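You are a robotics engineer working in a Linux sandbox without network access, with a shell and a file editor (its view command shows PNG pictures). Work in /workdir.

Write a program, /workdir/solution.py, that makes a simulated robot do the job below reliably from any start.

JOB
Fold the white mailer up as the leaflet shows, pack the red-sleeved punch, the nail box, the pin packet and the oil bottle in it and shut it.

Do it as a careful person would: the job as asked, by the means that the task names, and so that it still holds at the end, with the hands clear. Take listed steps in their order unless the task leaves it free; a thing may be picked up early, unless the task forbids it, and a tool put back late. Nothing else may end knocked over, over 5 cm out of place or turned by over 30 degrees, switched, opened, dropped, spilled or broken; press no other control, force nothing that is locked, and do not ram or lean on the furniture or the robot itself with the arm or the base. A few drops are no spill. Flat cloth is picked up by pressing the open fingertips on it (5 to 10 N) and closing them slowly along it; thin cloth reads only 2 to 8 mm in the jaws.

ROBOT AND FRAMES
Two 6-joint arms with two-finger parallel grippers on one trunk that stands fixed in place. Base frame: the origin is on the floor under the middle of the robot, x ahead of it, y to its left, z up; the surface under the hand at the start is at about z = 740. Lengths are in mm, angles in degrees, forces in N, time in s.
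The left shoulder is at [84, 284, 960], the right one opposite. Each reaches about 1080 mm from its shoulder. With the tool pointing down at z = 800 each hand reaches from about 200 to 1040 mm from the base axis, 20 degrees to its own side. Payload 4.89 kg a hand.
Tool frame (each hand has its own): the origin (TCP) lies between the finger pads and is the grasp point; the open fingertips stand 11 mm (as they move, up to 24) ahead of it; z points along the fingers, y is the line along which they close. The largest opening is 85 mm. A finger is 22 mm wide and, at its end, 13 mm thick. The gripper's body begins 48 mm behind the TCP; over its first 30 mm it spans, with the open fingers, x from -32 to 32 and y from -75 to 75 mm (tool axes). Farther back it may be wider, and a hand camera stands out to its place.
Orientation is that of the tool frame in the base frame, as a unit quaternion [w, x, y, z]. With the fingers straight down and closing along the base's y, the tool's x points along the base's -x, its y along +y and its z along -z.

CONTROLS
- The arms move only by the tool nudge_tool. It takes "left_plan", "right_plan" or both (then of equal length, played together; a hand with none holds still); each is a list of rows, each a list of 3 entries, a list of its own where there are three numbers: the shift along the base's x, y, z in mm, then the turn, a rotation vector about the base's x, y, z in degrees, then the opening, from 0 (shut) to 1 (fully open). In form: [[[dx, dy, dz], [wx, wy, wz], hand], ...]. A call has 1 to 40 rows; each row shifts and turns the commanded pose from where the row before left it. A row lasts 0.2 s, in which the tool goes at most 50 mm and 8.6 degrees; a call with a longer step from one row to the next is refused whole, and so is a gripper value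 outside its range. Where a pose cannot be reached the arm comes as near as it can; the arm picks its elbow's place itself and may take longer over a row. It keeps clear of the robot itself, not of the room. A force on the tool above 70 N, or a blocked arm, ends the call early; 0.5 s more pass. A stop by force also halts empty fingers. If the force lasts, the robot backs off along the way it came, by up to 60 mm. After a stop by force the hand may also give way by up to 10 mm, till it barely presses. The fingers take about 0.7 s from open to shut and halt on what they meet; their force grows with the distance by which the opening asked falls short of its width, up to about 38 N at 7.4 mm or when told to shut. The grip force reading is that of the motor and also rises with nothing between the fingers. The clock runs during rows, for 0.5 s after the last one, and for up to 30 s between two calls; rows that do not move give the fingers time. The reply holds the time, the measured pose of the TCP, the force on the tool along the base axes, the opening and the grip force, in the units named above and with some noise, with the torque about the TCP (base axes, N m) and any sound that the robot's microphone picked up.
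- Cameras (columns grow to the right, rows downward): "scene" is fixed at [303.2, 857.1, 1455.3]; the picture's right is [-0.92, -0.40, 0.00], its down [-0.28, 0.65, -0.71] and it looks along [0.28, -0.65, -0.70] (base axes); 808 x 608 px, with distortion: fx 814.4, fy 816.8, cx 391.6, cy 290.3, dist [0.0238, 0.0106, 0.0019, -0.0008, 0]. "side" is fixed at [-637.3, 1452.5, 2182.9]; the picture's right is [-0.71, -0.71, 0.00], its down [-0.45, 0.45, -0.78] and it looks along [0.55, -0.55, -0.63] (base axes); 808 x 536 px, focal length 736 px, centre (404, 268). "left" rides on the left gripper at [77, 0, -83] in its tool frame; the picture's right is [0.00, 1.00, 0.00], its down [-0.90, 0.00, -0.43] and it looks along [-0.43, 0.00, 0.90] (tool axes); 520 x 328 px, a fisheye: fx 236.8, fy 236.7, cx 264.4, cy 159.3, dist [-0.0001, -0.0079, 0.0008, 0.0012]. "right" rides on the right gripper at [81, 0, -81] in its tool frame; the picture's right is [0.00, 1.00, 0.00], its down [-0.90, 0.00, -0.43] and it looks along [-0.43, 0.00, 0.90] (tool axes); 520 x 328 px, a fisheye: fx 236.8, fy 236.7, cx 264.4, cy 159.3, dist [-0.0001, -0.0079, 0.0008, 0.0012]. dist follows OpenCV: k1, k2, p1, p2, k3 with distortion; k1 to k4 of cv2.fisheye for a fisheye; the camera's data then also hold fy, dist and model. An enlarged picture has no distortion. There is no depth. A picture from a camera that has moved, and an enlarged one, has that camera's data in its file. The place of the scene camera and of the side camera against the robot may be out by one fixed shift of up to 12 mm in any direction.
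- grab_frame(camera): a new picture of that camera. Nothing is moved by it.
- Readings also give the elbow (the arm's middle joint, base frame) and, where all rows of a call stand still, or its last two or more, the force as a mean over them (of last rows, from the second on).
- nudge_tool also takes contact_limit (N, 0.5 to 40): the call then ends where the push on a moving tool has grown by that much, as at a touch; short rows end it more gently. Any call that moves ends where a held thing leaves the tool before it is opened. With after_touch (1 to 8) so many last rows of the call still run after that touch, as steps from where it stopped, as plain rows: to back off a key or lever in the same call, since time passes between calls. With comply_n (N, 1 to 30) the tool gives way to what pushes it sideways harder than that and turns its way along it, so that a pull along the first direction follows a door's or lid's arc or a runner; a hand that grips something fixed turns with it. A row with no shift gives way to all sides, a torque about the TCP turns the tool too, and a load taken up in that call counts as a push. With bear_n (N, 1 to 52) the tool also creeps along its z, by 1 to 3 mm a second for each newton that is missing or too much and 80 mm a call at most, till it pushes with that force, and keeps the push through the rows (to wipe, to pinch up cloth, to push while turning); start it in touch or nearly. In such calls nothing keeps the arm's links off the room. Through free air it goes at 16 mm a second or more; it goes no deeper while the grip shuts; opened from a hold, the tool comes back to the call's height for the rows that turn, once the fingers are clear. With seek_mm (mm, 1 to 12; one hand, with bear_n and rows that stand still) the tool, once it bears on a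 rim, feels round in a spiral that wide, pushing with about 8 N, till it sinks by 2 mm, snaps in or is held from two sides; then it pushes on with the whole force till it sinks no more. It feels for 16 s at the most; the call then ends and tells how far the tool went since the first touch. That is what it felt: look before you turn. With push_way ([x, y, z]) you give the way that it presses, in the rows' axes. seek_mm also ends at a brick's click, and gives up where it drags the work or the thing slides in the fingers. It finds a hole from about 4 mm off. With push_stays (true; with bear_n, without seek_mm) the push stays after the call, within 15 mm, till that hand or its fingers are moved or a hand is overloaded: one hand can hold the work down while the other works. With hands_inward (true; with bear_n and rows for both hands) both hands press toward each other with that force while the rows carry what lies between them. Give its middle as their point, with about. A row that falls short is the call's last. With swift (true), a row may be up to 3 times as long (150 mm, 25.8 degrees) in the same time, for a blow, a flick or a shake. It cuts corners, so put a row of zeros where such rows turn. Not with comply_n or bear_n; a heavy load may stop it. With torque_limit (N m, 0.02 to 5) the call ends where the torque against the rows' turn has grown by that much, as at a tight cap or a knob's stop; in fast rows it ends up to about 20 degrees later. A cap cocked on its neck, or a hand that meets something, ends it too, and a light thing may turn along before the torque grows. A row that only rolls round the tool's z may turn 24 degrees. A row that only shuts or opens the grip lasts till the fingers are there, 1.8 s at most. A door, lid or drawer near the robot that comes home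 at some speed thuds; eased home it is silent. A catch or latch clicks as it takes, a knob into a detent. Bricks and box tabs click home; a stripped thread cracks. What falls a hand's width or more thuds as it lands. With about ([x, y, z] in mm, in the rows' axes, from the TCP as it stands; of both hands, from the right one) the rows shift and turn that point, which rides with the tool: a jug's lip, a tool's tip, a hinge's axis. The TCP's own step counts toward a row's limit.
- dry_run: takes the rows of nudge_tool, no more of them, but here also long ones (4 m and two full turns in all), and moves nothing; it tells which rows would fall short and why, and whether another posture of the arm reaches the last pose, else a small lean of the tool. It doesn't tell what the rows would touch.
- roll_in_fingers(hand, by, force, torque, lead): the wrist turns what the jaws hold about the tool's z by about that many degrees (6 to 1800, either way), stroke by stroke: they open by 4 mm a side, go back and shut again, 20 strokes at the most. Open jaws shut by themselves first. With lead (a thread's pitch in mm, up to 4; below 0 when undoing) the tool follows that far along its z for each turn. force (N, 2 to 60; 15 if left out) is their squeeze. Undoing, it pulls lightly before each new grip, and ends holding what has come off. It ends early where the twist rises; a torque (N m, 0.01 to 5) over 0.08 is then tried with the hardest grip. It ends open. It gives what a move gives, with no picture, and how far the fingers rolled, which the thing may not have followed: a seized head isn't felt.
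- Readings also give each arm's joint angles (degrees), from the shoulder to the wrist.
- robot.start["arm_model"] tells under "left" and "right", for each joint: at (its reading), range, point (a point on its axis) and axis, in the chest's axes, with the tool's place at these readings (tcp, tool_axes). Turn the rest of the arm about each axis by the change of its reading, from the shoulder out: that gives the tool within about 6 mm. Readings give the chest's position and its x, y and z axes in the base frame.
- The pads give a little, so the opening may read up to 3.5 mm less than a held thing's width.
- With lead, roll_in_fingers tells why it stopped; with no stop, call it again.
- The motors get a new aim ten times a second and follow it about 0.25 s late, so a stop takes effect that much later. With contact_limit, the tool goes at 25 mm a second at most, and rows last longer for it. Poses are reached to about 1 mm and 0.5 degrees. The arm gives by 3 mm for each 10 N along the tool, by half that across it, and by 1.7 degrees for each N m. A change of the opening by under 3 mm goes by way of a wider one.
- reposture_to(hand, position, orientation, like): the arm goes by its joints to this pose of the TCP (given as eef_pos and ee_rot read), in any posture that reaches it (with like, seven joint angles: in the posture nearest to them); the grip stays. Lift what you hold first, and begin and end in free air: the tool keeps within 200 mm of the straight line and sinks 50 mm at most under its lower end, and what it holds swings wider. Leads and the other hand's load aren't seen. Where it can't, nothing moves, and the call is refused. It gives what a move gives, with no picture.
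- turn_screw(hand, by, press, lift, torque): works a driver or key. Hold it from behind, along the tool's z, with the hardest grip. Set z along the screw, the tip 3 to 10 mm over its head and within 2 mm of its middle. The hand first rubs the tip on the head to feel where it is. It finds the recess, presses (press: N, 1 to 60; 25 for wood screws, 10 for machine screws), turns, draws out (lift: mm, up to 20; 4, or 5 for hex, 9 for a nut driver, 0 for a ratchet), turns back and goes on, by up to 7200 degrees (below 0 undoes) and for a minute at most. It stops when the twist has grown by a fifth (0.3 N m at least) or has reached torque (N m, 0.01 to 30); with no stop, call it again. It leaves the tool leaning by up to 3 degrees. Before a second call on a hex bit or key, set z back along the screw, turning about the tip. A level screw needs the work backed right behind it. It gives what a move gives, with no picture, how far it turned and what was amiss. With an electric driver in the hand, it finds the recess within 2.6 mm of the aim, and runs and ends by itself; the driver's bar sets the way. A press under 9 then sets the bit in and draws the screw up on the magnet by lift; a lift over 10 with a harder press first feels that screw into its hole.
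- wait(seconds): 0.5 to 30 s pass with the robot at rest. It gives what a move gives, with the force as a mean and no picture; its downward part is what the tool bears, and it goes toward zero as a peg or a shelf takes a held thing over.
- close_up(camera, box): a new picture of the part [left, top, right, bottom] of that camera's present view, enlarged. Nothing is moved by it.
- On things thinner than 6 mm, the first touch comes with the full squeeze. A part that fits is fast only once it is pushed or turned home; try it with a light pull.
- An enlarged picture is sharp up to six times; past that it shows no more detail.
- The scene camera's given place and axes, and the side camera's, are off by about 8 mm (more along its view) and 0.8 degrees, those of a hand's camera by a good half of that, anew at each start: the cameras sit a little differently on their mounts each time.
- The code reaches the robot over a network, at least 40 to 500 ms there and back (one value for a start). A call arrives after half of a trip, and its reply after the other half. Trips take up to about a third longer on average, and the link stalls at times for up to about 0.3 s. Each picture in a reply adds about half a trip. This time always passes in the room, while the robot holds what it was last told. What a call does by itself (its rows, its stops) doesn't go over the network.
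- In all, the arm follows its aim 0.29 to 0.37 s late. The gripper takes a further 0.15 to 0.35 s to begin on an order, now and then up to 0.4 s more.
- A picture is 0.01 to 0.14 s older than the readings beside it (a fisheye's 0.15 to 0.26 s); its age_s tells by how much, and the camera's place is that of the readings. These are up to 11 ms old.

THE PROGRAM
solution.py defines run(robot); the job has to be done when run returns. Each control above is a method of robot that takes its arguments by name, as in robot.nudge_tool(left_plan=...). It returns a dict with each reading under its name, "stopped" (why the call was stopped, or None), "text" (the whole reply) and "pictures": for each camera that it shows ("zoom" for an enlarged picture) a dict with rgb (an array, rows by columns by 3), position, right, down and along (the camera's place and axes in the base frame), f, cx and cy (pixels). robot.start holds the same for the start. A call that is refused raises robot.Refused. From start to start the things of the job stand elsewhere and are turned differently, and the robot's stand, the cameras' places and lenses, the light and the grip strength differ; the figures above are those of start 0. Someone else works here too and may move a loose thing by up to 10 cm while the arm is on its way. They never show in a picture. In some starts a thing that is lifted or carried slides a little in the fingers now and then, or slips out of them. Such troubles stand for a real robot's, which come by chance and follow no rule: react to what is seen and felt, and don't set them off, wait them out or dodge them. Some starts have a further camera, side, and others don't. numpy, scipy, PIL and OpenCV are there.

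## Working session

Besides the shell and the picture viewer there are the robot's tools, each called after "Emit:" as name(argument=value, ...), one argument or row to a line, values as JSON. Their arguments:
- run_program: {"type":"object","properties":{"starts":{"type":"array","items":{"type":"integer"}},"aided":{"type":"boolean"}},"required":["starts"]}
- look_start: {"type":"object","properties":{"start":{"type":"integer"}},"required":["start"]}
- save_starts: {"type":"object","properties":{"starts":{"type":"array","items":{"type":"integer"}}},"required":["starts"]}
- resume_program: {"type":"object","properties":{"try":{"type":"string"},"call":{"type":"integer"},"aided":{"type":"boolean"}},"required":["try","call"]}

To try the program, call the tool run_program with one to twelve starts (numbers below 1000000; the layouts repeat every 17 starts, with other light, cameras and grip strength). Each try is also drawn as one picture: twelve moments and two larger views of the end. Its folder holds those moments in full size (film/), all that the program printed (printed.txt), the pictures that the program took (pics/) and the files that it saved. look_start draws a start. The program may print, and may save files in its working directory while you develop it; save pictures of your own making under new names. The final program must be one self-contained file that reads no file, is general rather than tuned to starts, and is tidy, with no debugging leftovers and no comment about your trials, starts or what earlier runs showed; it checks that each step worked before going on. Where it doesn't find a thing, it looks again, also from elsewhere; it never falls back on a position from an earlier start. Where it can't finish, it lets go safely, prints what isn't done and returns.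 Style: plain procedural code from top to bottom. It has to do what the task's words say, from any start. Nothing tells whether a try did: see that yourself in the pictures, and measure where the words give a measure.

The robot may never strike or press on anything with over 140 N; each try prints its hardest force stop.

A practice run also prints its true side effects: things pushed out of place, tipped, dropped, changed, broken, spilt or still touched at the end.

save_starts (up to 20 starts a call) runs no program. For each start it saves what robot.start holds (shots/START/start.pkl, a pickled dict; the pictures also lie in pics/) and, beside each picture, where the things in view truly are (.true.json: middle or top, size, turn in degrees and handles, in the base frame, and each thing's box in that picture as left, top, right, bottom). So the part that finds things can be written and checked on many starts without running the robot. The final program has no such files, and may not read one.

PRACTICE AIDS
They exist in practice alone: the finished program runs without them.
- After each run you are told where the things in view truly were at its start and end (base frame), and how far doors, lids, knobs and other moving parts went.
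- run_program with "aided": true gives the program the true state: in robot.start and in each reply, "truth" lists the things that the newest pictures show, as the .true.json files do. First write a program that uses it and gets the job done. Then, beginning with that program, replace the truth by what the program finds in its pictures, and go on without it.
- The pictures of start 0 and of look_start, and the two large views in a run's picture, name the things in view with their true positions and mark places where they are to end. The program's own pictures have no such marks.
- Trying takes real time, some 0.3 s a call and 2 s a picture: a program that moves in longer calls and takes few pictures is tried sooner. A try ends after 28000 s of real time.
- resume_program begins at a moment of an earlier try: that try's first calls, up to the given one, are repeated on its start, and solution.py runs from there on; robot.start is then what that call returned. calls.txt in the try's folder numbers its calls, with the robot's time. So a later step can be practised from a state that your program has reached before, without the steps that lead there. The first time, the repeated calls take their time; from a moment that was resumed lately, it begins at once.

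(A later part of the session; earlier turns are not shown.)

```bash
cd /workdir; cat e/f2.py e/f3.py e/r1.py e/r2.py e/s1.py; cat mk lg; cat v/layouts.txt
```

```text
def WT(p,R,g,n=1): return (np.asarray(p,float)-R[:,2]*tiplen(g/85),R,g/85,n)
def tr(n): t=S['T'][n]; return f"{n[:4]} {np.round(L(t['centre'])).astype(int).tolist()} {t['yaw']} {t['tilt']}"
def pack_punch():
    side(1); h='right'
    for k in range(3):
        t=S['T']['red-sleeved punch']; c=A(*t['centre']); a=A(cd(t['yaw']),sd(t['yaw']),0)
        g=c-a*9; g[2]=755.5; x=a if a@A(-.5,-1,0)>0 else -a; R=tool(x)
        go(**{h:via(h,WT(g+A(0,0,50),R,50),900)+[WT(g,R,50,3),WT(g,R,22,3),(None,None,0,3),STILL(1)]}); st('grip',h); w=wid(h)
        go(**{h:[UP(h,20,2),UP(h,150,4)]}); print(tr('red-sleeved punch'),force(h))
        if wid(h)>10: break
    R=tool((1,0,0)); u=-9*(a@x); uu=u*2
    P=lambda z,g=w,n=1,v=-24: AT((u,v,z),R,g,n=n)
    z=lambda k:(k[0],k[1],0,k[3])
    go(**{h:[z(AT((280,-24,130),R,w)),z(P(130)),z(P(34,n=4)),z(P(18,n=3)),STILL(1)]}); st('in',h,'lid','back wall','front wall'); print(tr('red-sleeved punch'))
    go(**{h:[P(18,w+7,3),P(18,w+7,2),P(44,w+7,3),P(60,w+7,1)]}); print(tr('red-sleeved punch'))
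    Q=lambda v,z,t,n=1: AT((u,v,z),lean(t,(0,-1,0),(1,0,0)),0,n=n)
    go(**{h:[Q(-15,60,12,3),Q(22,55,25,2),Q(22,18,25,3),Q(-4,17,12,8),STILL(2)]}); st('push',h); print(tr('red-sleeved punch'))
    go(**{h:[Q(5,18,15,2),Q(0,130,15,2)]}); park(h); print(tr('red-sleeved punch'))
def pack(n,w,u,v,slide=0,off=0):
    side(1); h='left'; Q=lean(18,(0,-1,0))
    for k in range(3):
        t=S['T'][n]; c=A(*t['centre']); a=A(cd(t['yaw']),sd(t['yaw']),0); c=c-a*off
        x=a if a[0]<0 else -a; R=lean(18,x); c[2]=740+8
        go(**{h:via(h,WT(c+A(0,0,50),R,w+24),900)+[WT(c,R,w+24,3),WT(c,R,w-2,3),(None,None,0,3),STILL(1)]}); st('grip',h)
        go(**{h:[UP(h,20,2),UP(h,140,4)]})
        if wid(h)>10: break
    R=Q; v=v+off*(a@x)*-1*-1
    P=lambda u,z,g=w,n=1: AT((u,v,z),R,g,n=n)
    z=lambda k:(k[0],k[1],0,k[3])
    go(**{h:[z(AT((-290,60,130),R,w)),z(P(-290,130)),z(P(u,130)),z(P(u,30,n=4)),z(P(u,13,n=3)),z(P(u+slide,12.5,n=4)),STILL(1)]}); st('in',h,'lid','back wall'); print(tr(n))
    go(**{h:[P(u+slide,12.5,w+6,3),P(u+slide,40,w+6,3),P(u+slide,130,w+6,2),P(-290,130,w+6)]}); print(tr(n),tr('red-sleeved punch'))
PS=1
def lidp(f,s,w=0): return A(0,61,62.5)+s*A(0,-sd(f),cd(f))+w*A(0,-cd(f),-sd(f))
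def wings():
    N=('lid','left lid wing','right lid wing','back wall')
    def both(f,a,g,back=0,n=1):
        out={}
        for s,h in ((1,'right'),(-1,'left')):
            side(s); d=lidp(f,1)-lidp(f,0); e=A(cd(a),0,0)+sd(a)*(lidp(f,0,1)-lidp(f,0))
            R=tool(e,-(d*cd(12)+e*sd(12)))
            out[h]=AT(lidp(f,76)+A(96.8,0,0)+26*e-back*R[:,2],R,g,n=n)
        return out
    def G(ws,**k): go(left=[w['left'] for w in ws],right=[w['right'] for w in ws],**k)
    b=both(0,0,30,60); go(left=via('left',b['left'],980),right=via('right',b['right'],980))
    G([both(0,0,30,0,3),both(0,0,0,0,4),both(0,0,0,0,2)]); st('pinch','left',*N)
    G([both(0,a,0) for a in range(6,97,6)]); st('96','left',*N)
    G([both(f,95,0) for f in range(4,37,4)]); st('36','left',*N)
    G([both(f,92,0) for f in range(40,57,4)]+[both(56,92,0,0,10)]); st('56','left',*N)
    G([both(56,90,24,0,3),both(50,90,24,70,3)]); st('rel','left',*N,'tuck flap')
    b=both(20,60,24,110); G([b]); side(1); park('left'); park('right'); st('park','left',*N,'tuck flap'); snap((0,0,80),200)
GA=22
def td(th): return A(0,-sd(th),cd(th))
def tuckp(f,t,r,n=0,u=0): return lidp(f,115)+r*td(f+t)+n*td(f+t+90)+A(u,0,0)
def fence(H):
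    z=unit((.3,-.72,-1)); y=unit(np.cross(z,(0,-1,0))); R=tool(np.cross(y,z),z); F=lambda v,z,n=1,u=15: AT((u,v,z),R,76,11,n=n)
    go(**{H:[AT((-270,-20,150),DOWN,76),F(110,120,u=-240),F(100,80),F(80,42,3),F(62.5,42,4),STILL(1)]}); st('fence',H)
def crease_tuck(f=35):
    H,P=side(S['s']); N=('lid','tuck flap','back wall','front wall')
    def T(f,t,g,out=0,n=1):
        R=tool(td(f+t),A(-cd(GA),0,0)+sd(GA)*td(f+t))
        return AT(tuckp(f,t,46,0,74)-out*R[:,2],R,g,n=n)
    go(**{P:[AT((230,20,230),lean(50,(1,.7,0),(0,-1,0)),76),T(f,0,76,60),T(f,0,76,n=3),T(f,0,0,n=7),STILL(2)]}); st('pinch',P,*N)
    if wid(P)<1.5: raise Abort
    go(**{P:[T(f+t/10,t,0) for t in range(5,71,5)]+[STILL(1)]}); st('70',P,*N)
    for t in (85,97): go(**{P:[T(f+t/10,t,0,n=4),STILL(1)]}); st(str(t),P,*N)
    snap((0,0,100),180)
    go(**{P:[T(f+3,50,0,n=8),T(f+3,50,24,n=3),T(f+3,50,24,60,2),AT((200,-50,220),lean(50,(1,.7,0),(0,-1,0)),46)]}); st('rel',P,*N); snap((0,0,100),180)
def finish():
    H,P=side(S['s']); N=('lid','tuck flap','back wall','front wall'); u=35
    def E(p,t=20,g=46,k=1,n=1):
        R=lean(t,(0,-1,0),(1,0,0)); return AT(p,R,g,0,k*g/2*np.sign(-R[1,1]),n)
    T=lambda f,t,n=1,up=0: E(tuckp(f,t,38,-1.5,u)+A(0,0,up),n=n)
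    go(**{P:[E((150,-70,195)),T(33,45,up=25),T(33,45,3)]+[T(33+(t-45)*.22,t) for t in range(50,81,5)]+[STILL(1)]}); st('80',P,*N); snap((0,0,100),180)
    go(**{P:[T(33+(t-45)*.22,t) for t in range(85,116,5)]+[STILL(1)]}); st('115',P,*N); snap((0,0,100),180)
    go(**{P:[E((u,-47,82),n=6),STILL(1)]}); st('z82',P,*N)
    go(**{P:[E((u,-49,70),n=5),STILL(1)]}); st('z70',P,*N); snap((0,0,100),180)
    sync(H)
    go(**{P:[E((u,-6,85),0,72,-1,n=6),STILL(1)],H:[(S[H][0]+S['B']@A(0,25,10),None,None,3),(S[H][0]+S['B']@A(-100*S['s'],40,100),None,None,3)]}); st('open',P,*N)
    go(**{P:[E((u,-6,66),0,72,-1,n=8),STILL(1)]}); st('66',P,*N); bear(P,5,6); st('press',P,*N); snap((0,0,100),180)
    go(**{P:[UP(P,15,5),UP(P,100,2)]}); st('off',P,*N); snap((0,0,100),180)
def main():
    setframe(); look(); side(1)
    side_hold('left'); carry('left',595,30); let_go('left',34); park('left'); setframe()
    pack_punch(); setframe(); pack('nail box',42,-32,21); pack('pin packet',36,26,26,-40); setframe(); pack('oil bottle',32,39,21,0,9); park('left'); snap((0,0,40),150)
    setframe(); wings(); setframe(); side(1)
    fence('left'); crease_tuck(); finish(); S['robot'].wait(seconds=10); look(); st('end','left','lid','tuck flap','back wall','front wall')
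def main():
    H,P=side(-1 if abs(S['T']['white mailer']['yaw']+90)<90 else 1)
    H='right' 
    for t,n,du in ((38,6,0),(45,6,0),(45,12,0),(30,6,0),(38,6,1.5),(38,6,-1.5),(45,6,1.5),(45,6,-1.5),(52,6,0)):
        setframe(); R=lean(t,(-1,0,0),(1,0,0))
        go(**{H:via(H,AT((101+du,0,40),R,48,-11),800)+[AT((101+du,0,7),R,48,-11,n=3),STILL(2)]})
        bear(H,n,8)
        go(**{H:[(None,None,26/85,8),STILL(4)]},bear_n=n,push_stays=True,push_way=[0,0,-1]); sync(H); w0=wid(H); f=S['r'][H+'_grasp_force']
        z0=S[H][0].copy()
        go(**{H:[UP(H,45,4),STILL(5)]}); m=S['T']['white mailer']; w1=wid(H)
        print(t,n,du,'w',w0,w1,'f',f,'z',m['centre'][2]-740,'tilt',m['tilt'],'Fz',force(H)[2])
        go(**{H:[(z0+A(0,0,2),None,None,4),(None,None,48/85,3),UP(H,0,2)]})
import pickle
def main():
    D=[]
    def see(h,tag):
        r=look(h); D.append(dict(tag=tag,h=h,pic=r['pictures'][h],pos=S['r'][h+'_eef_pos'],rot=S['r'][h+'_ee_rot'],keys=list(r),t=S['r']['t'],truth=r.get('truth'),cmd=[np.array(x) for x in S[h]]))
    V=lambda x,y,z,a:[(A(x,y,z),join(A(0,0,0),a),1),STILL(3)]
    up=lambda h:[(np.r_[S[h][0][:2],max(S[h][0][2],1080)],None,None)]
    go(left=up('left')+V(500,200,1120,0),right=up('right')+V(500,-200,1120,0)); see('left','s'); see('right','s')
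    go(left=V(450,480,1100,0),right=V(680,-150,1100,0)); see('left','s'); see('right','s')
    setframe(); c=W((0,45,0))
    for h,o,sg in (('right','left',-1),('left','right',1)):
        b=A(60,420*sg); d=c[:2]-b; p=b+d*min(1,760/np.linalg.norm(d))
        for k,(a,z) in enumerate(((-90,1070),(0,1130),(90,1070))):
            go(**{h:V(p[0],p[1],z,a),o:V(480,-420*sg,1100,0)}); see(h,'c')
    pickle.dump(dict(D=D,T=S['T'],start={k:v for k,v in S['robot'].start.items() if k!='pictures'}),open('survey.pkl','wb'))
#!/bin/bash
cat lib.py "$@" > solution.py; python3 -m py_compile solution.py
#!/bin/bash
n=${1:-$(ls /workdir/runs | tail -1 | cut -c1-3)}
for d in /workdir/runs/${n}*; do echo $(basename $d) $(date +%H:%M); cat $d/log.txt | cut -c1-${2:-230}; tail -5 $d/printed.txt 2>/dev/null| cut -c1-300; done
0 L [689.7, 396.4, 1002.4] R [608.6, -108.8, 995.4] chest [-0.9, -0.5, 960.5] [ 303.2  857.1 1455.3]
     white mailer [538.0, 71.0, 741.0] [216.0, 118.0, 3.0] -113.0
     white mailer inside [542.0, 69.0, 743.0] [172.0, 91.0] -113.0
     red-sleeved punch [611.0, -285.0, 762.0] [150.0, 32.0, 32.0] 160.0
     punch rest [610.0, -286.0, 745.0] [170.0, 48.0, 10.0] 160.0
     nail box [792.0, 189.0, 751.0] [70.0, 42.0, 22.0] 33.0
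     pin packet [483.0, 318.0, 749.0] [55.0, 36.0, 18.0] -45.0
     oil bottle [539.0, 434.0, 749.0] [72.0, 32.0, 18.0] -44.0
     leaflet [796.0, 475.0, 873.0] [420.0, 193.0, 265.0] -84.0
     others []
1 L [594.7, 387.1, 1079.8] R [547.2, -124.1, 1035.8] chest [-0.2, 1.0, 959.4] [  66.1  823.7 1440.8]
     white mailer [602.0, 94.0, 746.0] [216.0, 118.0, 3.0] -121.0
     white mailer inside [606.0, 92.0, 748.0] [172.0, 91.0] -121.0
     red-sleeved punch [618.0, -274.0, 762.0] [150.0, 32.0, 32.0] -29.0
     punch rest [619.0, -273.0, 745.0] [170.0, 48.0, 10.0] -29.0
     nail box [431.0, 204.0, 751.0] [70.0, 42.0, 22.0] 145.0
     pin packet [575.0, 490.0, 749.0] [55.0, 36.0, 18.0] -137.0
     oil bottle [489.0, 351.0, 749.0] [72.0, 32.0, 18.0] 92.0
     leaflet [780.0, 513.0, 873.0] [420.0, 193.0, 265.0] -92.0
     others []
2 L [567.6, 302.7, 1032.2] R [668.6, -233.0, 1039.5] chest [-0.1, 0.3, 959.4] [ 276.6 -423.  1686.1]
     white mailer [568.0, -81.0, 741.0] [216.0, 118.0, 3.0] -38.0
     white mailer inside [571.0, -78.0, 743.0] [172.0, 91.0] -38.0
     red-sleeved punch [537.0, -304.0, 762.0] [150.0, 32.0, 32.0] -52.0
     punch rest [538.0, -304.0, 745.0] [170.0, 48.0, 10.0] -52.0
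     nail box [597.0, 319.0, 751.0] [70.0, 42.0, 22.0] 25.0
     pin packet [578.0, 204.0, 749.0] [55.0, 36.0, 18.0] -97.0
     oil bottle [486.0, 246.0, 749.0] [72.0, 32.0, 18.0] -30.0
     leaflet [817.0, 471.0, 873.0] [420.0, 193.0, 265.0] -88.0
     others []
3 L [650.3, 371.1, 991.6] R [569.4, -233.3, 1020.4] chest [-0.8, 0.1, 959.6] [  76.3  695.3 1435.6]
     white mailer [609.0, -106.0, 741.0] [216.0, 118.0, 3.0] 57.0
     white mailer inside [606.0, -104.0, 743.0] [172.0, 91.0] 57.0
     red-sleeved punch [500.0, -408.0, 762.0] [150.0, 32.0, 32.0] 121.0
     punch rest [499.0, -409.0, 745.0] [170.0, 48.0, 10.0] 121.0
     nail box [612.0, 369.0, 751.0] [70.0, 42.0, 22.0] -141.0
     pin packet [507.0, 263.0, 749.0] [55.0, 36.0, 18.0] -53.0
     oil bottle [622.0, 265.0, 749.0] [72.0, 32.0, 18.0] -92.0
     leaflet [855.0, 369.0, 873.0] [420.0, 193.0, 265.0] -82.0
     others []
4 L [537.6, 265.3, 1011.0] R [516.5, -220.4, 1027.7] chest [-0.1, 0.9, 960.0] [ 797.   614.9 1668. ]
     white mailer [575.0, -139.0, 741.0] [216.0, 118.0, 3.0] -86.0
     white mailer inside [579.0, -139.0, 743.0] [172.0, 91.0] -86.0
     red-sleeved punch [576.0, -459.0, 762.0] [150.0, 32.0, 32.0] -48.0
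     nail box [560.0, 330.0, 751.0] [70.0, 42.0, 22.0] -100.0
     pin packet [723.0, 122.0, 749.0] [55.0, 36.0, 18.0] 125.0
     oil bottle [718.0, 273.0, 749.0] [72.0, 32.0, 18.0] 101.0
     others []
5 L [635.5, 397.3, 1012.1] R [529.6, -181.8, 1062.2] chest [-0.5, 0.2, 959.9] [ 194.2  803.2 1492.6]
     white mailer [765.0, -58.0, 741.0] [216.0, 118.0, 3.0] 18.0
     white mailer inside [764.0, -54.0, 743.0] [172.0, 91.0] 18.0
     red-sleeved punch [647.0, -373.0, 762.0] [150.0, 32.0, 32.0] -21.0
     punch rest [648.0, -372.0, 745.0] [170.0, 48.0, 10.0] -21.0
     nail box [509.0, 237.0, 751.0] [70.0, 42.0, 22.0] 95.0
     pin packet [745.0, 347.0, 749.0] [55.0, 36.0, 18.0] -129.0
     oil bottle [661.0, 384.0, 749.0] [72.0, 32.0, 18.0] 90.0
     leaflet [929.0, 444.0, 873.0] [420.0, 193.0, 265.0] -86.0
     others []
6 L [636.3, 460.0, 1005.1] R [620.9, -208.1, 992.2] chest [0.2, -1.1, 959.9] [ -43.7 1526.  1804.2]
     white mailer [721.0, 20.0, 741.0] [216.0, 118.0, 3.0] 53.0
     white mailer inside [718.0, 23.0, 743.0] [172.0, 91.0] 53.0
     red-sleeved punch [632.0, -284.0, 762.0] [150.0, 32.0, 32.0] -137.0
     punch rest [633.0, -285.0, 745.0] [170.0, 48.0, 10.0] -137.0
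     nail box [631.0, 357.0, 751.0] [70.0, 42.0, 22.0] -156.0
     pin packet [772.0, 376.0, 749.0] [55.0, 36.0, 18.0] 119.0
     oil bottle [528.0, 281.0, 749.0] [72.0, 32.0, 18.0] -168.0
     leaflet [939.0, 500.0, 873.0] [420.0, 193.0, 265.0] -90.0
     others []
7 L [668.8, 247.8, 1060.3] R [647.4, -332.5, 989.4] chest [0.7, 0.0, 958.6] [ 243.2  741.8 1452. ]
     white mailer [715.0, -142.0, 749.0] [216.0, 118.0, 3.0] -27.0
     white mailer inside [717.0, -138.0, 750.0] [172.0, 91.0] -27.0
     red-sleeved punch [681.0, -409.0, 762.0] [150.0, 32.0, 32.0] -45.0
     punch rest [682.0, -408.0, 745.0] [170.0, 48.0, 10.0] -45.0
     nail box [522.0, 158.0, 751.0] [70.0, 42.0, 22.0] 0.0
     pin packet [633.0, 157.0, 749.0] [55.0, 36.0, 18.0] -138.0
     oil bottle [448.0, 82.0, 749.0] [72.0, 32.0, 18.0] 87.0
     leaflet [858.0, 354.0, 873.0] [420.0, 193.0, 265.0] -87.0
     others []
8 L [550.9, 264.2, 976.4] R [652.4, -281.7, 1059.4] chest [-0.8, -0.1, 959.6] [ 165.  -615.1 1391.5]
     white mailer [770.0, -105.0, 742.0] [216.0, 118.0, 3.0] -43.0
     white mailer inside [773.0, -102.0, 743.0] [172.0, 91.0] -43.0
     red-sleeved punch [691.0, -367.0, 762.0] [150.0, 32.0, 32.0] -76.0
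     punch rest [692.0, -367.0, 745.0] [170.0, 48.0, 10.0] -76.0
     nail box [575.0, 330.0, 751.0] [70.0, 42.0, 22.0] 53.0
     pin packet [575.0, 185.0, 749.0] [55.0, 36.0, 18.0] 125.0
     oil bottle [680.0, 142.0, 749.0] [72.0, 32.0, 18.0] -89.0
     others []
9 L [663.0, 284.6, 1062.5] R [646.6, -232.5, 990.2] chest [0.3, 0.9, 960.1] [ 177.1  839.1 1415.7]
     white mailer [771.0, -9.0, 741.0] [216.0, 118.0, 3.0] 92.0
     white mailer inside [767.0, -9.0, 743.0] [172.0, 91.0] 92.0
     red-sleeved punch [738.0, -389.0, 762.0] [150.0, 32.0, 32.0] 136.0
     punch rest [737.0, -390.0, 745.0] [170.0, 48.0, 10.0] 136.0
     nail box [563.0, 348.0, 751.0] [70.0, 42.0, 22.0] 82.0
     pin packet [558.0, 196.0, 749.0] [55.0, 36.0, 18.0] -115.0
     oil bottle [663.0, 365.0, 749.0] [72.0, 32.0, 18.0] -120.0
     others []
10 L [550.4, 371.8, 1060.4] R [691.8, -243.7, 1006.0] chest [-0.5, -0.7, 959.3] [  83.1  683.5 1425.4]
     white mailer [650.0, -16.0, 743.0] [216.0, 118.0, 3.0] -44.0
     white mailer inside [653.0, -13.0, 745.0] [172.0, 91.0] -44.0
     red-sleeved punch [500.0, -309.0, 762.0] [150.0, 32.0, 32.0] 8.0
     punch rest [500.0, -308.0, 745.0] [170.0, 48.0, 10.0] 8.0
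     nail box [463.0, 291.0, 751.0] [70.0, 42.0, 22.0] 98.0
     pin packet [528.0, 397.0, 749.0] [55.0, 36.0, 18.0] -179.0
     oil bottle [644.0, 333.0, 749.0] [72.0, 32.0, 18.0] -32.0
     leaflet [844.0, 379.0, 873.0] [420.0, 193.0, 265.0] -91.0
     others []
11 L [644.5, 389.8, 973.3] R [521.7, -202.9, 1078.4] chest [-0.3, 0.2, 960.0] [   5.9  676.7 1490.6]
     white mailer [475.0, -44.0, 741.0] [216.0, 118.0, 3.0] -97.0
     white mailer inside [479.0, -44.0, 743.0] [172.0, 91.0] -97.0
     red-sleeved punch [605.0, -391.0, 762.0] [150.0, 32.0, 32.0] -13.0
     nail box [427.0, 222.0, 751.0] [70.0, 42.0, 22.0] -10.0
     pin packet [646.0, 170.0, 749.0] [55.0, 36.0, 18.0] -161.0
     oil bottle [475.0, 308.0, 749.0] [72.0, 32.0, 18.0] 102.0
     leaflet [830.0, 364.0, 873.0] [420.0, 193.0, 265.0] -89.0
     others ['blacked spacer tube']
12 L [663.3, 272.0, 1076.4] R [511.7, -231.0, 1078.6] chest [0.4, 0.5, 960.0] [ 852.6 -531.6 1672.4]
     white mailer [706.0, -139.0, 741.0] [216.0, 118.0, 3.0] 145.0
     white mailer inside [704.0, -142.0, 743.0] [172.0, 91.0] 145.0
     red-sleeved punch [604.0, -452.0, 762.0] [150.0, 32.0, 32.0] -14.0
     nail box [468.0, 220.0, 751.0] [70.0, 42.0, 22.0] 148.0
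     pin packet [640.0, 320.0, 749.0] [55.0, 36.0, 18.0] -161.0
     oil bottle [572.0, 220.0, 749.0] [72.0, 32.0, 18.0] -25.0
     leaflet [883.0, 281.0, 873.0] [420.0, 193.0, 265.0] -90.0
     others []
13 L [682.7, 422.6, 1039.6] R [546.1, -124.3, 983.4] chest [0.4, -0.4, 960.5] [ 893.3 -566.6 1524.2]
     white mailer [678.0, -26.0, 741.0] [216.0, 118.0, 3.0] -70.0
     white mailer inside [682.0, -25.0, 743.0] [172.0, 91.0] -70.0
     red-sleeved punch [560.0, -279.0, 762.0] [150.0, 32.0, 32.0] -135.0
     punch rest [560.0, -279.0, 745.0] [170.0, 48.0, 10.0] -135.0
     nail box [677.0, 343.0, 751.0] [70.0, 42.0, 22.0] 31.0
     pin packet [753.0, 247.0, 749.0] [55.0, 36.0, 18.0] 126.0
     oil bottle [860.0, 235.0, 749.0] [72.0, 32.0, 18.0] 138.0
     leaflet [934.0, 509.0, 873.0] [420.0, 193.0, 265.0] -91.0
     others []
14 L [618.5, 519.7, 1037.2] R [558.1, -60.6, 1071.8] chest [-0.1, 0.0, 960.4] [-159.2 1381.4 1959.3]
     white mailer [602.0, 27.0, 741.0] [216.0, 118.0, 3.0] -40.0
     white mailer inside [604.0, 31.0, 743.0] [172.0, 91.0] -40.0
     red-sleeved punch [613.0, -372.0, 762.0] [150.0, 32.0, 32.0] -65.0
     nail box [410.0, 448.0, 751.0] [70.0, 42.0, 22.0] -79.0
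     pin packet [527.0, 266.0, 749.0] [55.0, 36.0, 18.0] 161.0
     oil bottle [535.0, 406.0, 749.0] [72.0, 32.0, 18.0] 92.0
     leaflet [773.0, 508.0, 873.0] [420.0, 193.0, 265.0] -95.0
     others ['blacked spacer tube']
15 L [712.4, 241.4, 985.2] R [543.6, -301.3, 992.2] chest [0.6, -0.9, 960.2] [ 283.5  752.7 1498.4]
     white mailer [673.0, -43.0, 743.0] [216.0, 118.0, 3.0] -116.0
     white mailer inside [676.0, -45.0, 745.0] [172.0, 91.0] -116.0
     red-sleeved punch [755.0, -332.0, 762.0] [150.0, 32.0, 32.0] 172.0
     nail box [452.0, 122.0, 751.0] [70.0, 42.0, 22.0] -111.0
     pin packet [527.0, 29.0, 749.0] [55.0, 36.0, 18.0] 101.0
     oil bottle [641.0, 225.0, 749.0] [72.0, 32.0, 18.0] 2.0
     leaflet [861.0, 334.0, 873.0] [420.0, 193.0, 265.0] -89.0
     others []
16 L [605.7, 289.6, 1037.8] R [621.3, -243.5, 985.8] chest [0.9, 0.1, 959.7] [  59.6  936.2 1800.7]
     white mailer [506.0, -86.0, 741.0] [216.0, 118.0, 3.0] -67.0
     white mailer inside [509.0, -84.0, 743.0] [172.0, 91.0] -67.0
     red-sleeved punch [573.0, -408.0, 762.0] [150.0, 32.0, 32.0] -114.0
     punch rest [574.0, -408.0, 745.0] [170.0, 48.0, 10.0] -114.0
     nail box [398.0, 194.0, 751.0] [70.0, 42.0, 22.0] -166.0
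     pin packet [508.0, 255.0, 749.0] [55.0, 36.0, 18.0] 179.0
     oil bottle [634.0, 204.0, 749.0] [72.0, 32.0, 18.0] -35.0
     leaflet [839.0, 350.0, 873.0] [420.0, 193.0, 265.0] -90.0
     others []
```

```bash
cd /workdir; cat tools/kin.py tools/mock.py tools/t1.py tools/t3.py tools/sheet.py; ls runs | tail -30; ls runs/038_start13 runs/046_start13
```

```text
import pickle,numpy as np,os
from scipy.spatial.transform import Rotation as Rot
M=pickle.load(open(os.path.dirname(__file__)+'/st.pkl','rb'))['arm_model']
J=[0,1,3,4,5,6]
def fk(h,q):
    m=M[h]; R=np.eye(3); t=np.array([0,0,960.]); P=[];Ax=[]
    for j,a in zip(J,q):
        ax=np.array(m['axis'][j]); ax=ax/np.linalg.norm(ax); p=np.array(m['point'][j])
        P.append(R@p+t); Ax.append(R@ax)
        Q=Rot.from_rotvec(ax*np.radians(a-m['at'][j])).as_matrix()
        t=t+R@(p-Q@p); R=R@Q
    return R@np.array(m['tcp'])+t, R@np.array(m['tool_axes']).T, np.array(P), np.array(Ax)
def q0(h): return np.array(M[h]['at'])[J]
def lim(h): return np.array(M[h]['range'])[J]
def ik(h,p,R,q):
    q=np.array(q,float); L=lim(h)
    for i in range(40):
        a,Q,P,Ax=fk(h,q)
        e=np.r_[p-a,200*Rot.from_matrix(R@Q.T).as_rotvec()]
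        if np.linalg.norm(e)<.3: break
        Jm=np.vstack([np.cross(Ax,a-P).T,200*Ax.T])
        d=np.degrees(np.linalg.solve(Jm.T@Jm+25*np.eye(6),Jm.T@e)); d*=min(1,15/abs(d).max())
        q=np.clip(q+d,L[:,0],L[:,1])
    return q,np.linalg.norm(e)
"""usage: mock.py 'python statements' ; runs solution.py's functions against an IK-only robot"""
import sys,os,numpy as np,builtins
sys.path.insert(0,os.path.dirname(__file__)); import kin
from scipy.spatial.transform import Rotation as Rot
def segd(a,b,c,d):
    t=np.linspace(0,1,9)[:,None]; P=a+(b-a)*t; v=d-c
    s=np.clip((P-c)@v/(v@v),0,1)[:,None]; return np.linalg.norm(P-c-s*v,axis=1).min()
class Robot:
    class Refused(Exception): pass
    def __init__(s,x,y,yaw=-90):
        s.q={h:kin.q0(h) for h in ('left','right')}; s.P={h:list(kin.fk(h,s.q[h])[:2])+[1.] for h in s.q}; s.n=0; s.m=(x,y,yaw); s.start=s.reply(); s.w={}
    def reply(s):
        r=dict(t=s.n,text='',stopped=None,truth=[dict(name='white mailer',centre=[s.m[0],s.m[1],741],yaw=s.m[2],tilt=0)])
        for h,(p,R,g) in s.P.items():
            q=Rot.from_matrix(R).as_quat(); r[h+'_eef_pos']=p.copy(); r[h+'_ee_rot']=q[[3,0,1,2]]; r[h+'_width']=36.8 if abs(g*85-26)<.1 else g*85
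            r[h+'_contact_force']=[0,0,0]; r[h+'_ft_torque']=[0,0,0]; r[h+'_grasp_force']=0; r[h+'_joint angles']=list(s.q[h])
        return r
    def caps(s,h):
        p,R,P,Ax=kin.fk(h,s.q[h]); z=R[:,2]
        lat=Ax[3]*np.sign((P[4]-P[3])@Ax[3])
        return [('fore',P[2]+lat*120,P[3]+lat*0,45),('w1',P[3]-lat*30,P[4],45),('w2',P[4],P[5]-z*100,45),('w3',P[5]-z*140,p-z*110,42),
                ('lnk',p-z*75-R[:,1]*58,p-z*75+R[:,1]*58,24),('bod',p-z*70,p-z*110,36),('cam',p-z*85+R[:,0]*40,p-z*85+R[:,0]*80,24),('fin',p+z*15,p-z*50,12)]
    def warn(s,k,v,txt):
        k=(s.n,k)
        if k not in s.w or v>s.w[k][0]: s.w[k]=(v,txt)
    def nudge_tool(s,left_plan=None,right_plan=None,**kw):
        s.n+=1; f=sys._getframe(); names=[]
        while f: names.append(f'{f.f_code.co_name}:{f.f_lineno}'); f=f.f_back
        s.at=' '.join(n for n in names[1:4] if not n.startswith(('go:','<')))
        for i in range(len(left_plan or right_plan)):
            for h,pl in (('left',left_plan),('right',right_plan)):
                if not pl: continue
                d,w,g=pl[i]; p,R,_=s.P[h]; s.P[h]=[p+d,Rot.from_rotvec(np.radians(w)).as_matrix()@R,g]
                q,e=kin.ik(h,*s.P[h][:2],s.q[h]); s.q[h]=q; T=f'{s.at} {h} row {i} q={np.round(q).astype(int).tolist()}'
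                if e>1.5: s.warn(h+'e',e,f'SHORT {e:.0f} '+T)
                elif q[2]<18: s.warn(h+'s',-q[2],'stretch '+T)
                if q[2]>150: s.warn(h+'c',q[2],'curl '+T)
                if abs(q[4])<15 or abs(q[4])>160: s.warn(h+'w',1,'wrist '+T)
                for nm,a,b,r in s.caps(h):
                    lo=min(a[2],b[2])-r-740
                    if nm!='fin' and lo<8: s.warn(h+'t',-lo,f'low {nm} {lo:.0f} '+T)
            c=min((segd(a,b,c,d)-r-k,n,m) for n,a,b,r in s.caps('left') for m,c,d,k in s.caps('right'))
            if c[0]<15: s.warn('x',-c[0],f'near {c[0]:.0f} {c[1]}-{c[2]} {s.at} row {i}')
        return s.reply()
    def wait(s,**k): return s.reply()
if __name__=='__main__':
    src=open('solution.py').read()
    for code in sys.argv[2:]:
        G={}; exec(src,G); G['print']=lambda *a:None; G['snap']=G['look']=G['st']=lambda *a,**k:None
        x,y=map(float,code.split(',')[:2]); r=Robot(x,y); G['init'](r); G['X0'],G['Y0']=x,y; G['SG']=int(code.split(',')[2]); G['setframe'](); G['side'](G['SG'])
        exec(sys.argv[1],G); print('==',code,r.n,'calls')
        for k,v in r.w.items(): print('  ',k[0],v[1])
import sys,pickle,glob,time
exec(open('src/a_base.py').read()+open('src/c_see.py').read())
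from PIL import Image
def overlay(view,box,z=2):
    im=cv2.resize(view.lens['rgb'],None,fx=z,fy=z,interpolation=cv2.INTER_CUBIC)
    P,Wy,O,_=pose_mailer(box); k,q,n,g=outline_in(view,P,Wy,O); off,f=edge_offsets(view,q,n,2)
    for p,o,ok in zip(q,off,f): cv2.circle(im,tuple(np.rint((p+.5)*z-.5).astype(int)),1,(0,255,0) if ok and abs(o)<1.2 else (255,0,0),-1)
    return im
def reset(): now.wood={}; now.mount={h:np.zeros(6) for h in HANDS}; now.calibrated=False
def show(b): return f"{np.round(b.origin,1)} {heading(b.axes[:,0]):.2f} tilt {np.degrees(np.arccos(b.axes[2,2])):.1f}"
if __name__=='__main__':
  np.set_printoptions(suppress=True,linewidth=200)
  for f in sorted(glob.glob('runs/04[89]*/survey.pkl')):
    d=pickle.load(open(f,'rb')); reset(); V=[prepare(v['h'],v['pic']) for v in d['D']]
    box=SimpleNamespace(origin=vec(640,0,TABLE),axes=np.eye(3),folds={})
    t=time.time(); search_mailer(V[1:2],box,300,180,15); t1=time.time(); search_mailer(V[:2],box,18,6,6); a=show(box)
    r=fit_mailer(V[:2],box,{},6); m=[t for t in d['D'][1]['truth'] if t['name']=='white mailer'][0]
    print(f,m['centre'],m['yaw'],'|',a,'|',show(box),np.round(r,2),f'{t1-t:.1f} {time.time()-t1:.1f}')
    for v in V: v.slip[:]=0
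    r=fit_mailer(V[4:],box,{},.5,True); print('   cal',show(box),np.round(r,2),[np.round(now.mount[h]*[1,1,1,57,57,57],2) for h in HANDS]); now.calibrated=True
    print('   slips',np.round(np.std([v.slip*[1,1,1,57,57,57] for v in V[4:]],0),2))
    for v in V[:4]:
        r=fit_mailer([v],box,{}); print('      ',show(box),np.round(r,2))
    if '12' in f: Image.fromarray(np.hstack([overlay(V[i],box,2)[:,150:900] for i in (5,7)])).save('v/s.png')
exec(open('tools/t1.py').read().split("if __name__")[0])
np.set_printoptions(suppress=True,linewidth=200)
ims=[]
for f in sorted(glob.glob('runs/04[89]*/survey.pkl')):
    d=pickle.load(open(f,'rb')); reset(); V=[prepare(v['h'],v['pic']) for v in d['D']]
    m=[t for t in d['D'][1]['truth'] if t['name']=='white mailer'][0]; box=now.box=SimpleNamespace(origin=vec(*m['centre'][:2],TABLE),axes=turn(UP,m['yaw']),folds={})
    if 'start7' not in f: fit_mailer(V[4:],box,{},.5,True)
    for n in THINGS:
        T=d['T'][n if n!='punch' else 'red-sleeved punch']; B=turn(UP,T['yaw']); s=''
        for v in V[:4]:
            t=spot_thing(n,[v])
            s+=' | '+(f"{np.round(B.T@(t.centre-T['centre']))[:2]} {wrap(heading(t.way)-T['yaw']):.0f} m{t.misfit:.1f} h{t.size[2]}" if t else '-')
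        print(n[:4],s)
    G=grid(np.arange(1200,200,-5),np.arange(950,-750,-5),[TABLE]).reshape(200,-1,3)
    w=sum(lookup(v.wood,project(v,G)).astype(int) for v in V[:4]); ims.append((np.minimum(w,3)*85).astype(np.uint8))
Image.fromarray(np.vstack([np.hstack(ims[:2]),np.hstack(ims[2:])])).resize((1360,800),0).save('v/s.png')
import sys,glob,os
from PIL import Image, ImageDraw
# sheet.py rundir pattern cols width [first last]
d=sys.argv[1]
if not os.path.isdir(d): d=sorted(glob.glob(f'/workdir/runs/{d}*'))[-1]
fs=sorted(glob.glob(f'{d}/pics/*{sys.argv[2]}*.png')); cols=int(sys.argv[3]); w=int(sys.argv[4])
if len(sys.argv)>5: fs=[f for f in fs if int(sys.argv[5])<=int(os.path.basename(f).split('_')[0])<=int(sys.argv[6])]
ims=[Image.open(f) for f in fs]; h=int(w*ims[0].size[1]/ims[0].size[0])
W=Image.new('RGB',(cols*w,h*((len(ims)+cols-1)//cols)))
for j,(f,im) in enumerate(zip(fs,ims)):
    im=im.resize((w,h),Image.LANCZOS); ImageDraw.Draw(im).text((3,3),os.path.basename(f)[:-4],fill=(255,255,0)); W.paste(im,((j%cols)*w,(j//cols)*h))
W.save('/workdir/v/s.png'); print(d,len(fs),W.size)
030_start13
031_start13
032_start13
033_start13
034_start13
035_start13
036_start13
037_start13
038_start13
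039_start13
040_start13
041_start13
042_start13
043_start13
044_start13
045_start13
046_start13
047_start0
047_start1
047_start2
047_start3
047_start4
047_start5
047_start6
047_start7
047_start8
048_start7
049_start12
049_start15
049_start5
runs/038_start13:
calls.txt
film
film.png
log.txt
pics
printed.txt
solution.py

runs/046_start13:
calls.txt
film
film.png
log.txt
pics
printed.txt
solution.py
```

```bash
cd /workdir; ./lg 038 170 | head -90; cat runs/038_start13/printed.txt | tail -30 | cut -c1-300
```

```text
038_start13 10:13
2 sh l tip -106,0,21 w9.7 F -2.3,-5.7,20.1 oF -0,1,1 bw=87.9 M -1,-1,1 -91 0
5 lift l tip -102,-1,34 w9.7 F -0.2,-0.8,-0.3 oF 1,0,0 rwt=0.8 riw=0.6 bw=87.9 M 4,-2,29 -90 7
6 under r tip 214,-14,11 w0.0 F -0.6,-0.1,0.3 oF 1,-1,-1 row=0.1 rwt=0.8 riw=0.6 bw=87.9? M 4,-2,29 -90 7
8 down l tip -106,1,19 w9.7 F 2.1,-2.8,19.4 oF 0,0,0 row=9.4 rwt=4.7 riw=4.1 bw=87.9? M -0,-1,3 -90 1
9 66 r tip 149,-14,64 w0.0 F 0.8,-0.0,-0.2 oF -7,-1,18 row=61.6 rwt=4.6 riw=3.3 rfe=84.8 rbe=86.5 bw=87.9? M -3,0,2 -90 0
10 90 r tip 119,-13,74 w0.0 F 1.1,-0.2,0.7 oF -5,-1,19 row=86.9 rwt=3.7 riw=2.8 rfe=89.1 rbe=89.2 bw=87.9? M -2,0,2 -90 0
11 turn r tip 244,1,80 w0.0 F -0.3,0.6,0.8 oF -5,-1,18 row=86.9? rwt=1.4 riw=1.4 rfe=89.1? rbe=89.2? bw=87.9 M -2,0,1 -90 0
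12 90 r tip 121,4,95 w0.0 F -0.3,1.2,-0.1 oF -5,-1,18 row=87.0 rwt=3.7 riw=3.0 rfe=89.1? rbe=89.2 bw=87.9? M -2,0,2 -90 0
13 top r tip 96,1,68 w38.3 F 1.8,0.9,2.6 oF -4,0,19 row=90.4 rwt=72.0 riw=11.5 rfe=90.2 rbe=90.0 bw=87.9? M -2,0,1 -90 0
16 dn r tip 95,2,18 w30.1 F -0.9,-0.3,2.4 oF -3,-2,18 row=89.9 rwt=95.5 riw=61.6 rfe=89.5 rbe=89.6 bw=87.9? M -2,0,1 -90 0
17 shut r tip 104,1,24 w9.4 F 2.7,-0.2,-2.1 oF 1,-2,19 row=89.9 rwt=70.6 riw=109.5 rfe=89.6 rbe=89.6 bw=87.9? M 0,0,3 -90 1
18 rel r tip 105,2,87 w30.2 F -0.3,-0.2,0.0 oF 1,-1,18 row=89.7 rwt=75.4 riw=103.7 rfe=89.5 rbe=89.5 bw=87.9? M 0,0,2 -90 0
   TXT 20 heard: click, click
20 seat r tip 100,3,64 w0.2 F -0.9,-1.1,10.9 oF 1,-2,20 row=90.0 rwt=82.1 riw=97.2 bw=87.9? M 0,0,1 -90 0
21 seat r tip 99,3,64 w0.2 F 0.6,-5.7,21.1 oF 1,-1,20 row=90.4 rwt=91.7 riw=88.7 bw=87.9? M 0,0,1 -90 0
22 rel r tip 102,3,83 w0.2 F -1.2,0.4,0.1 oF 1,-0,19 row=89.5 rwt=90.6 riw=88.8 bw=87.9? M 0,0,2 -90 0
25 end r tip 233,-72,147 w0.2 F 0.1,-0.8,0.1 oF 0,-1,-0 fw=85.2? bw=87.8? M -1,0,1 -90 0
```

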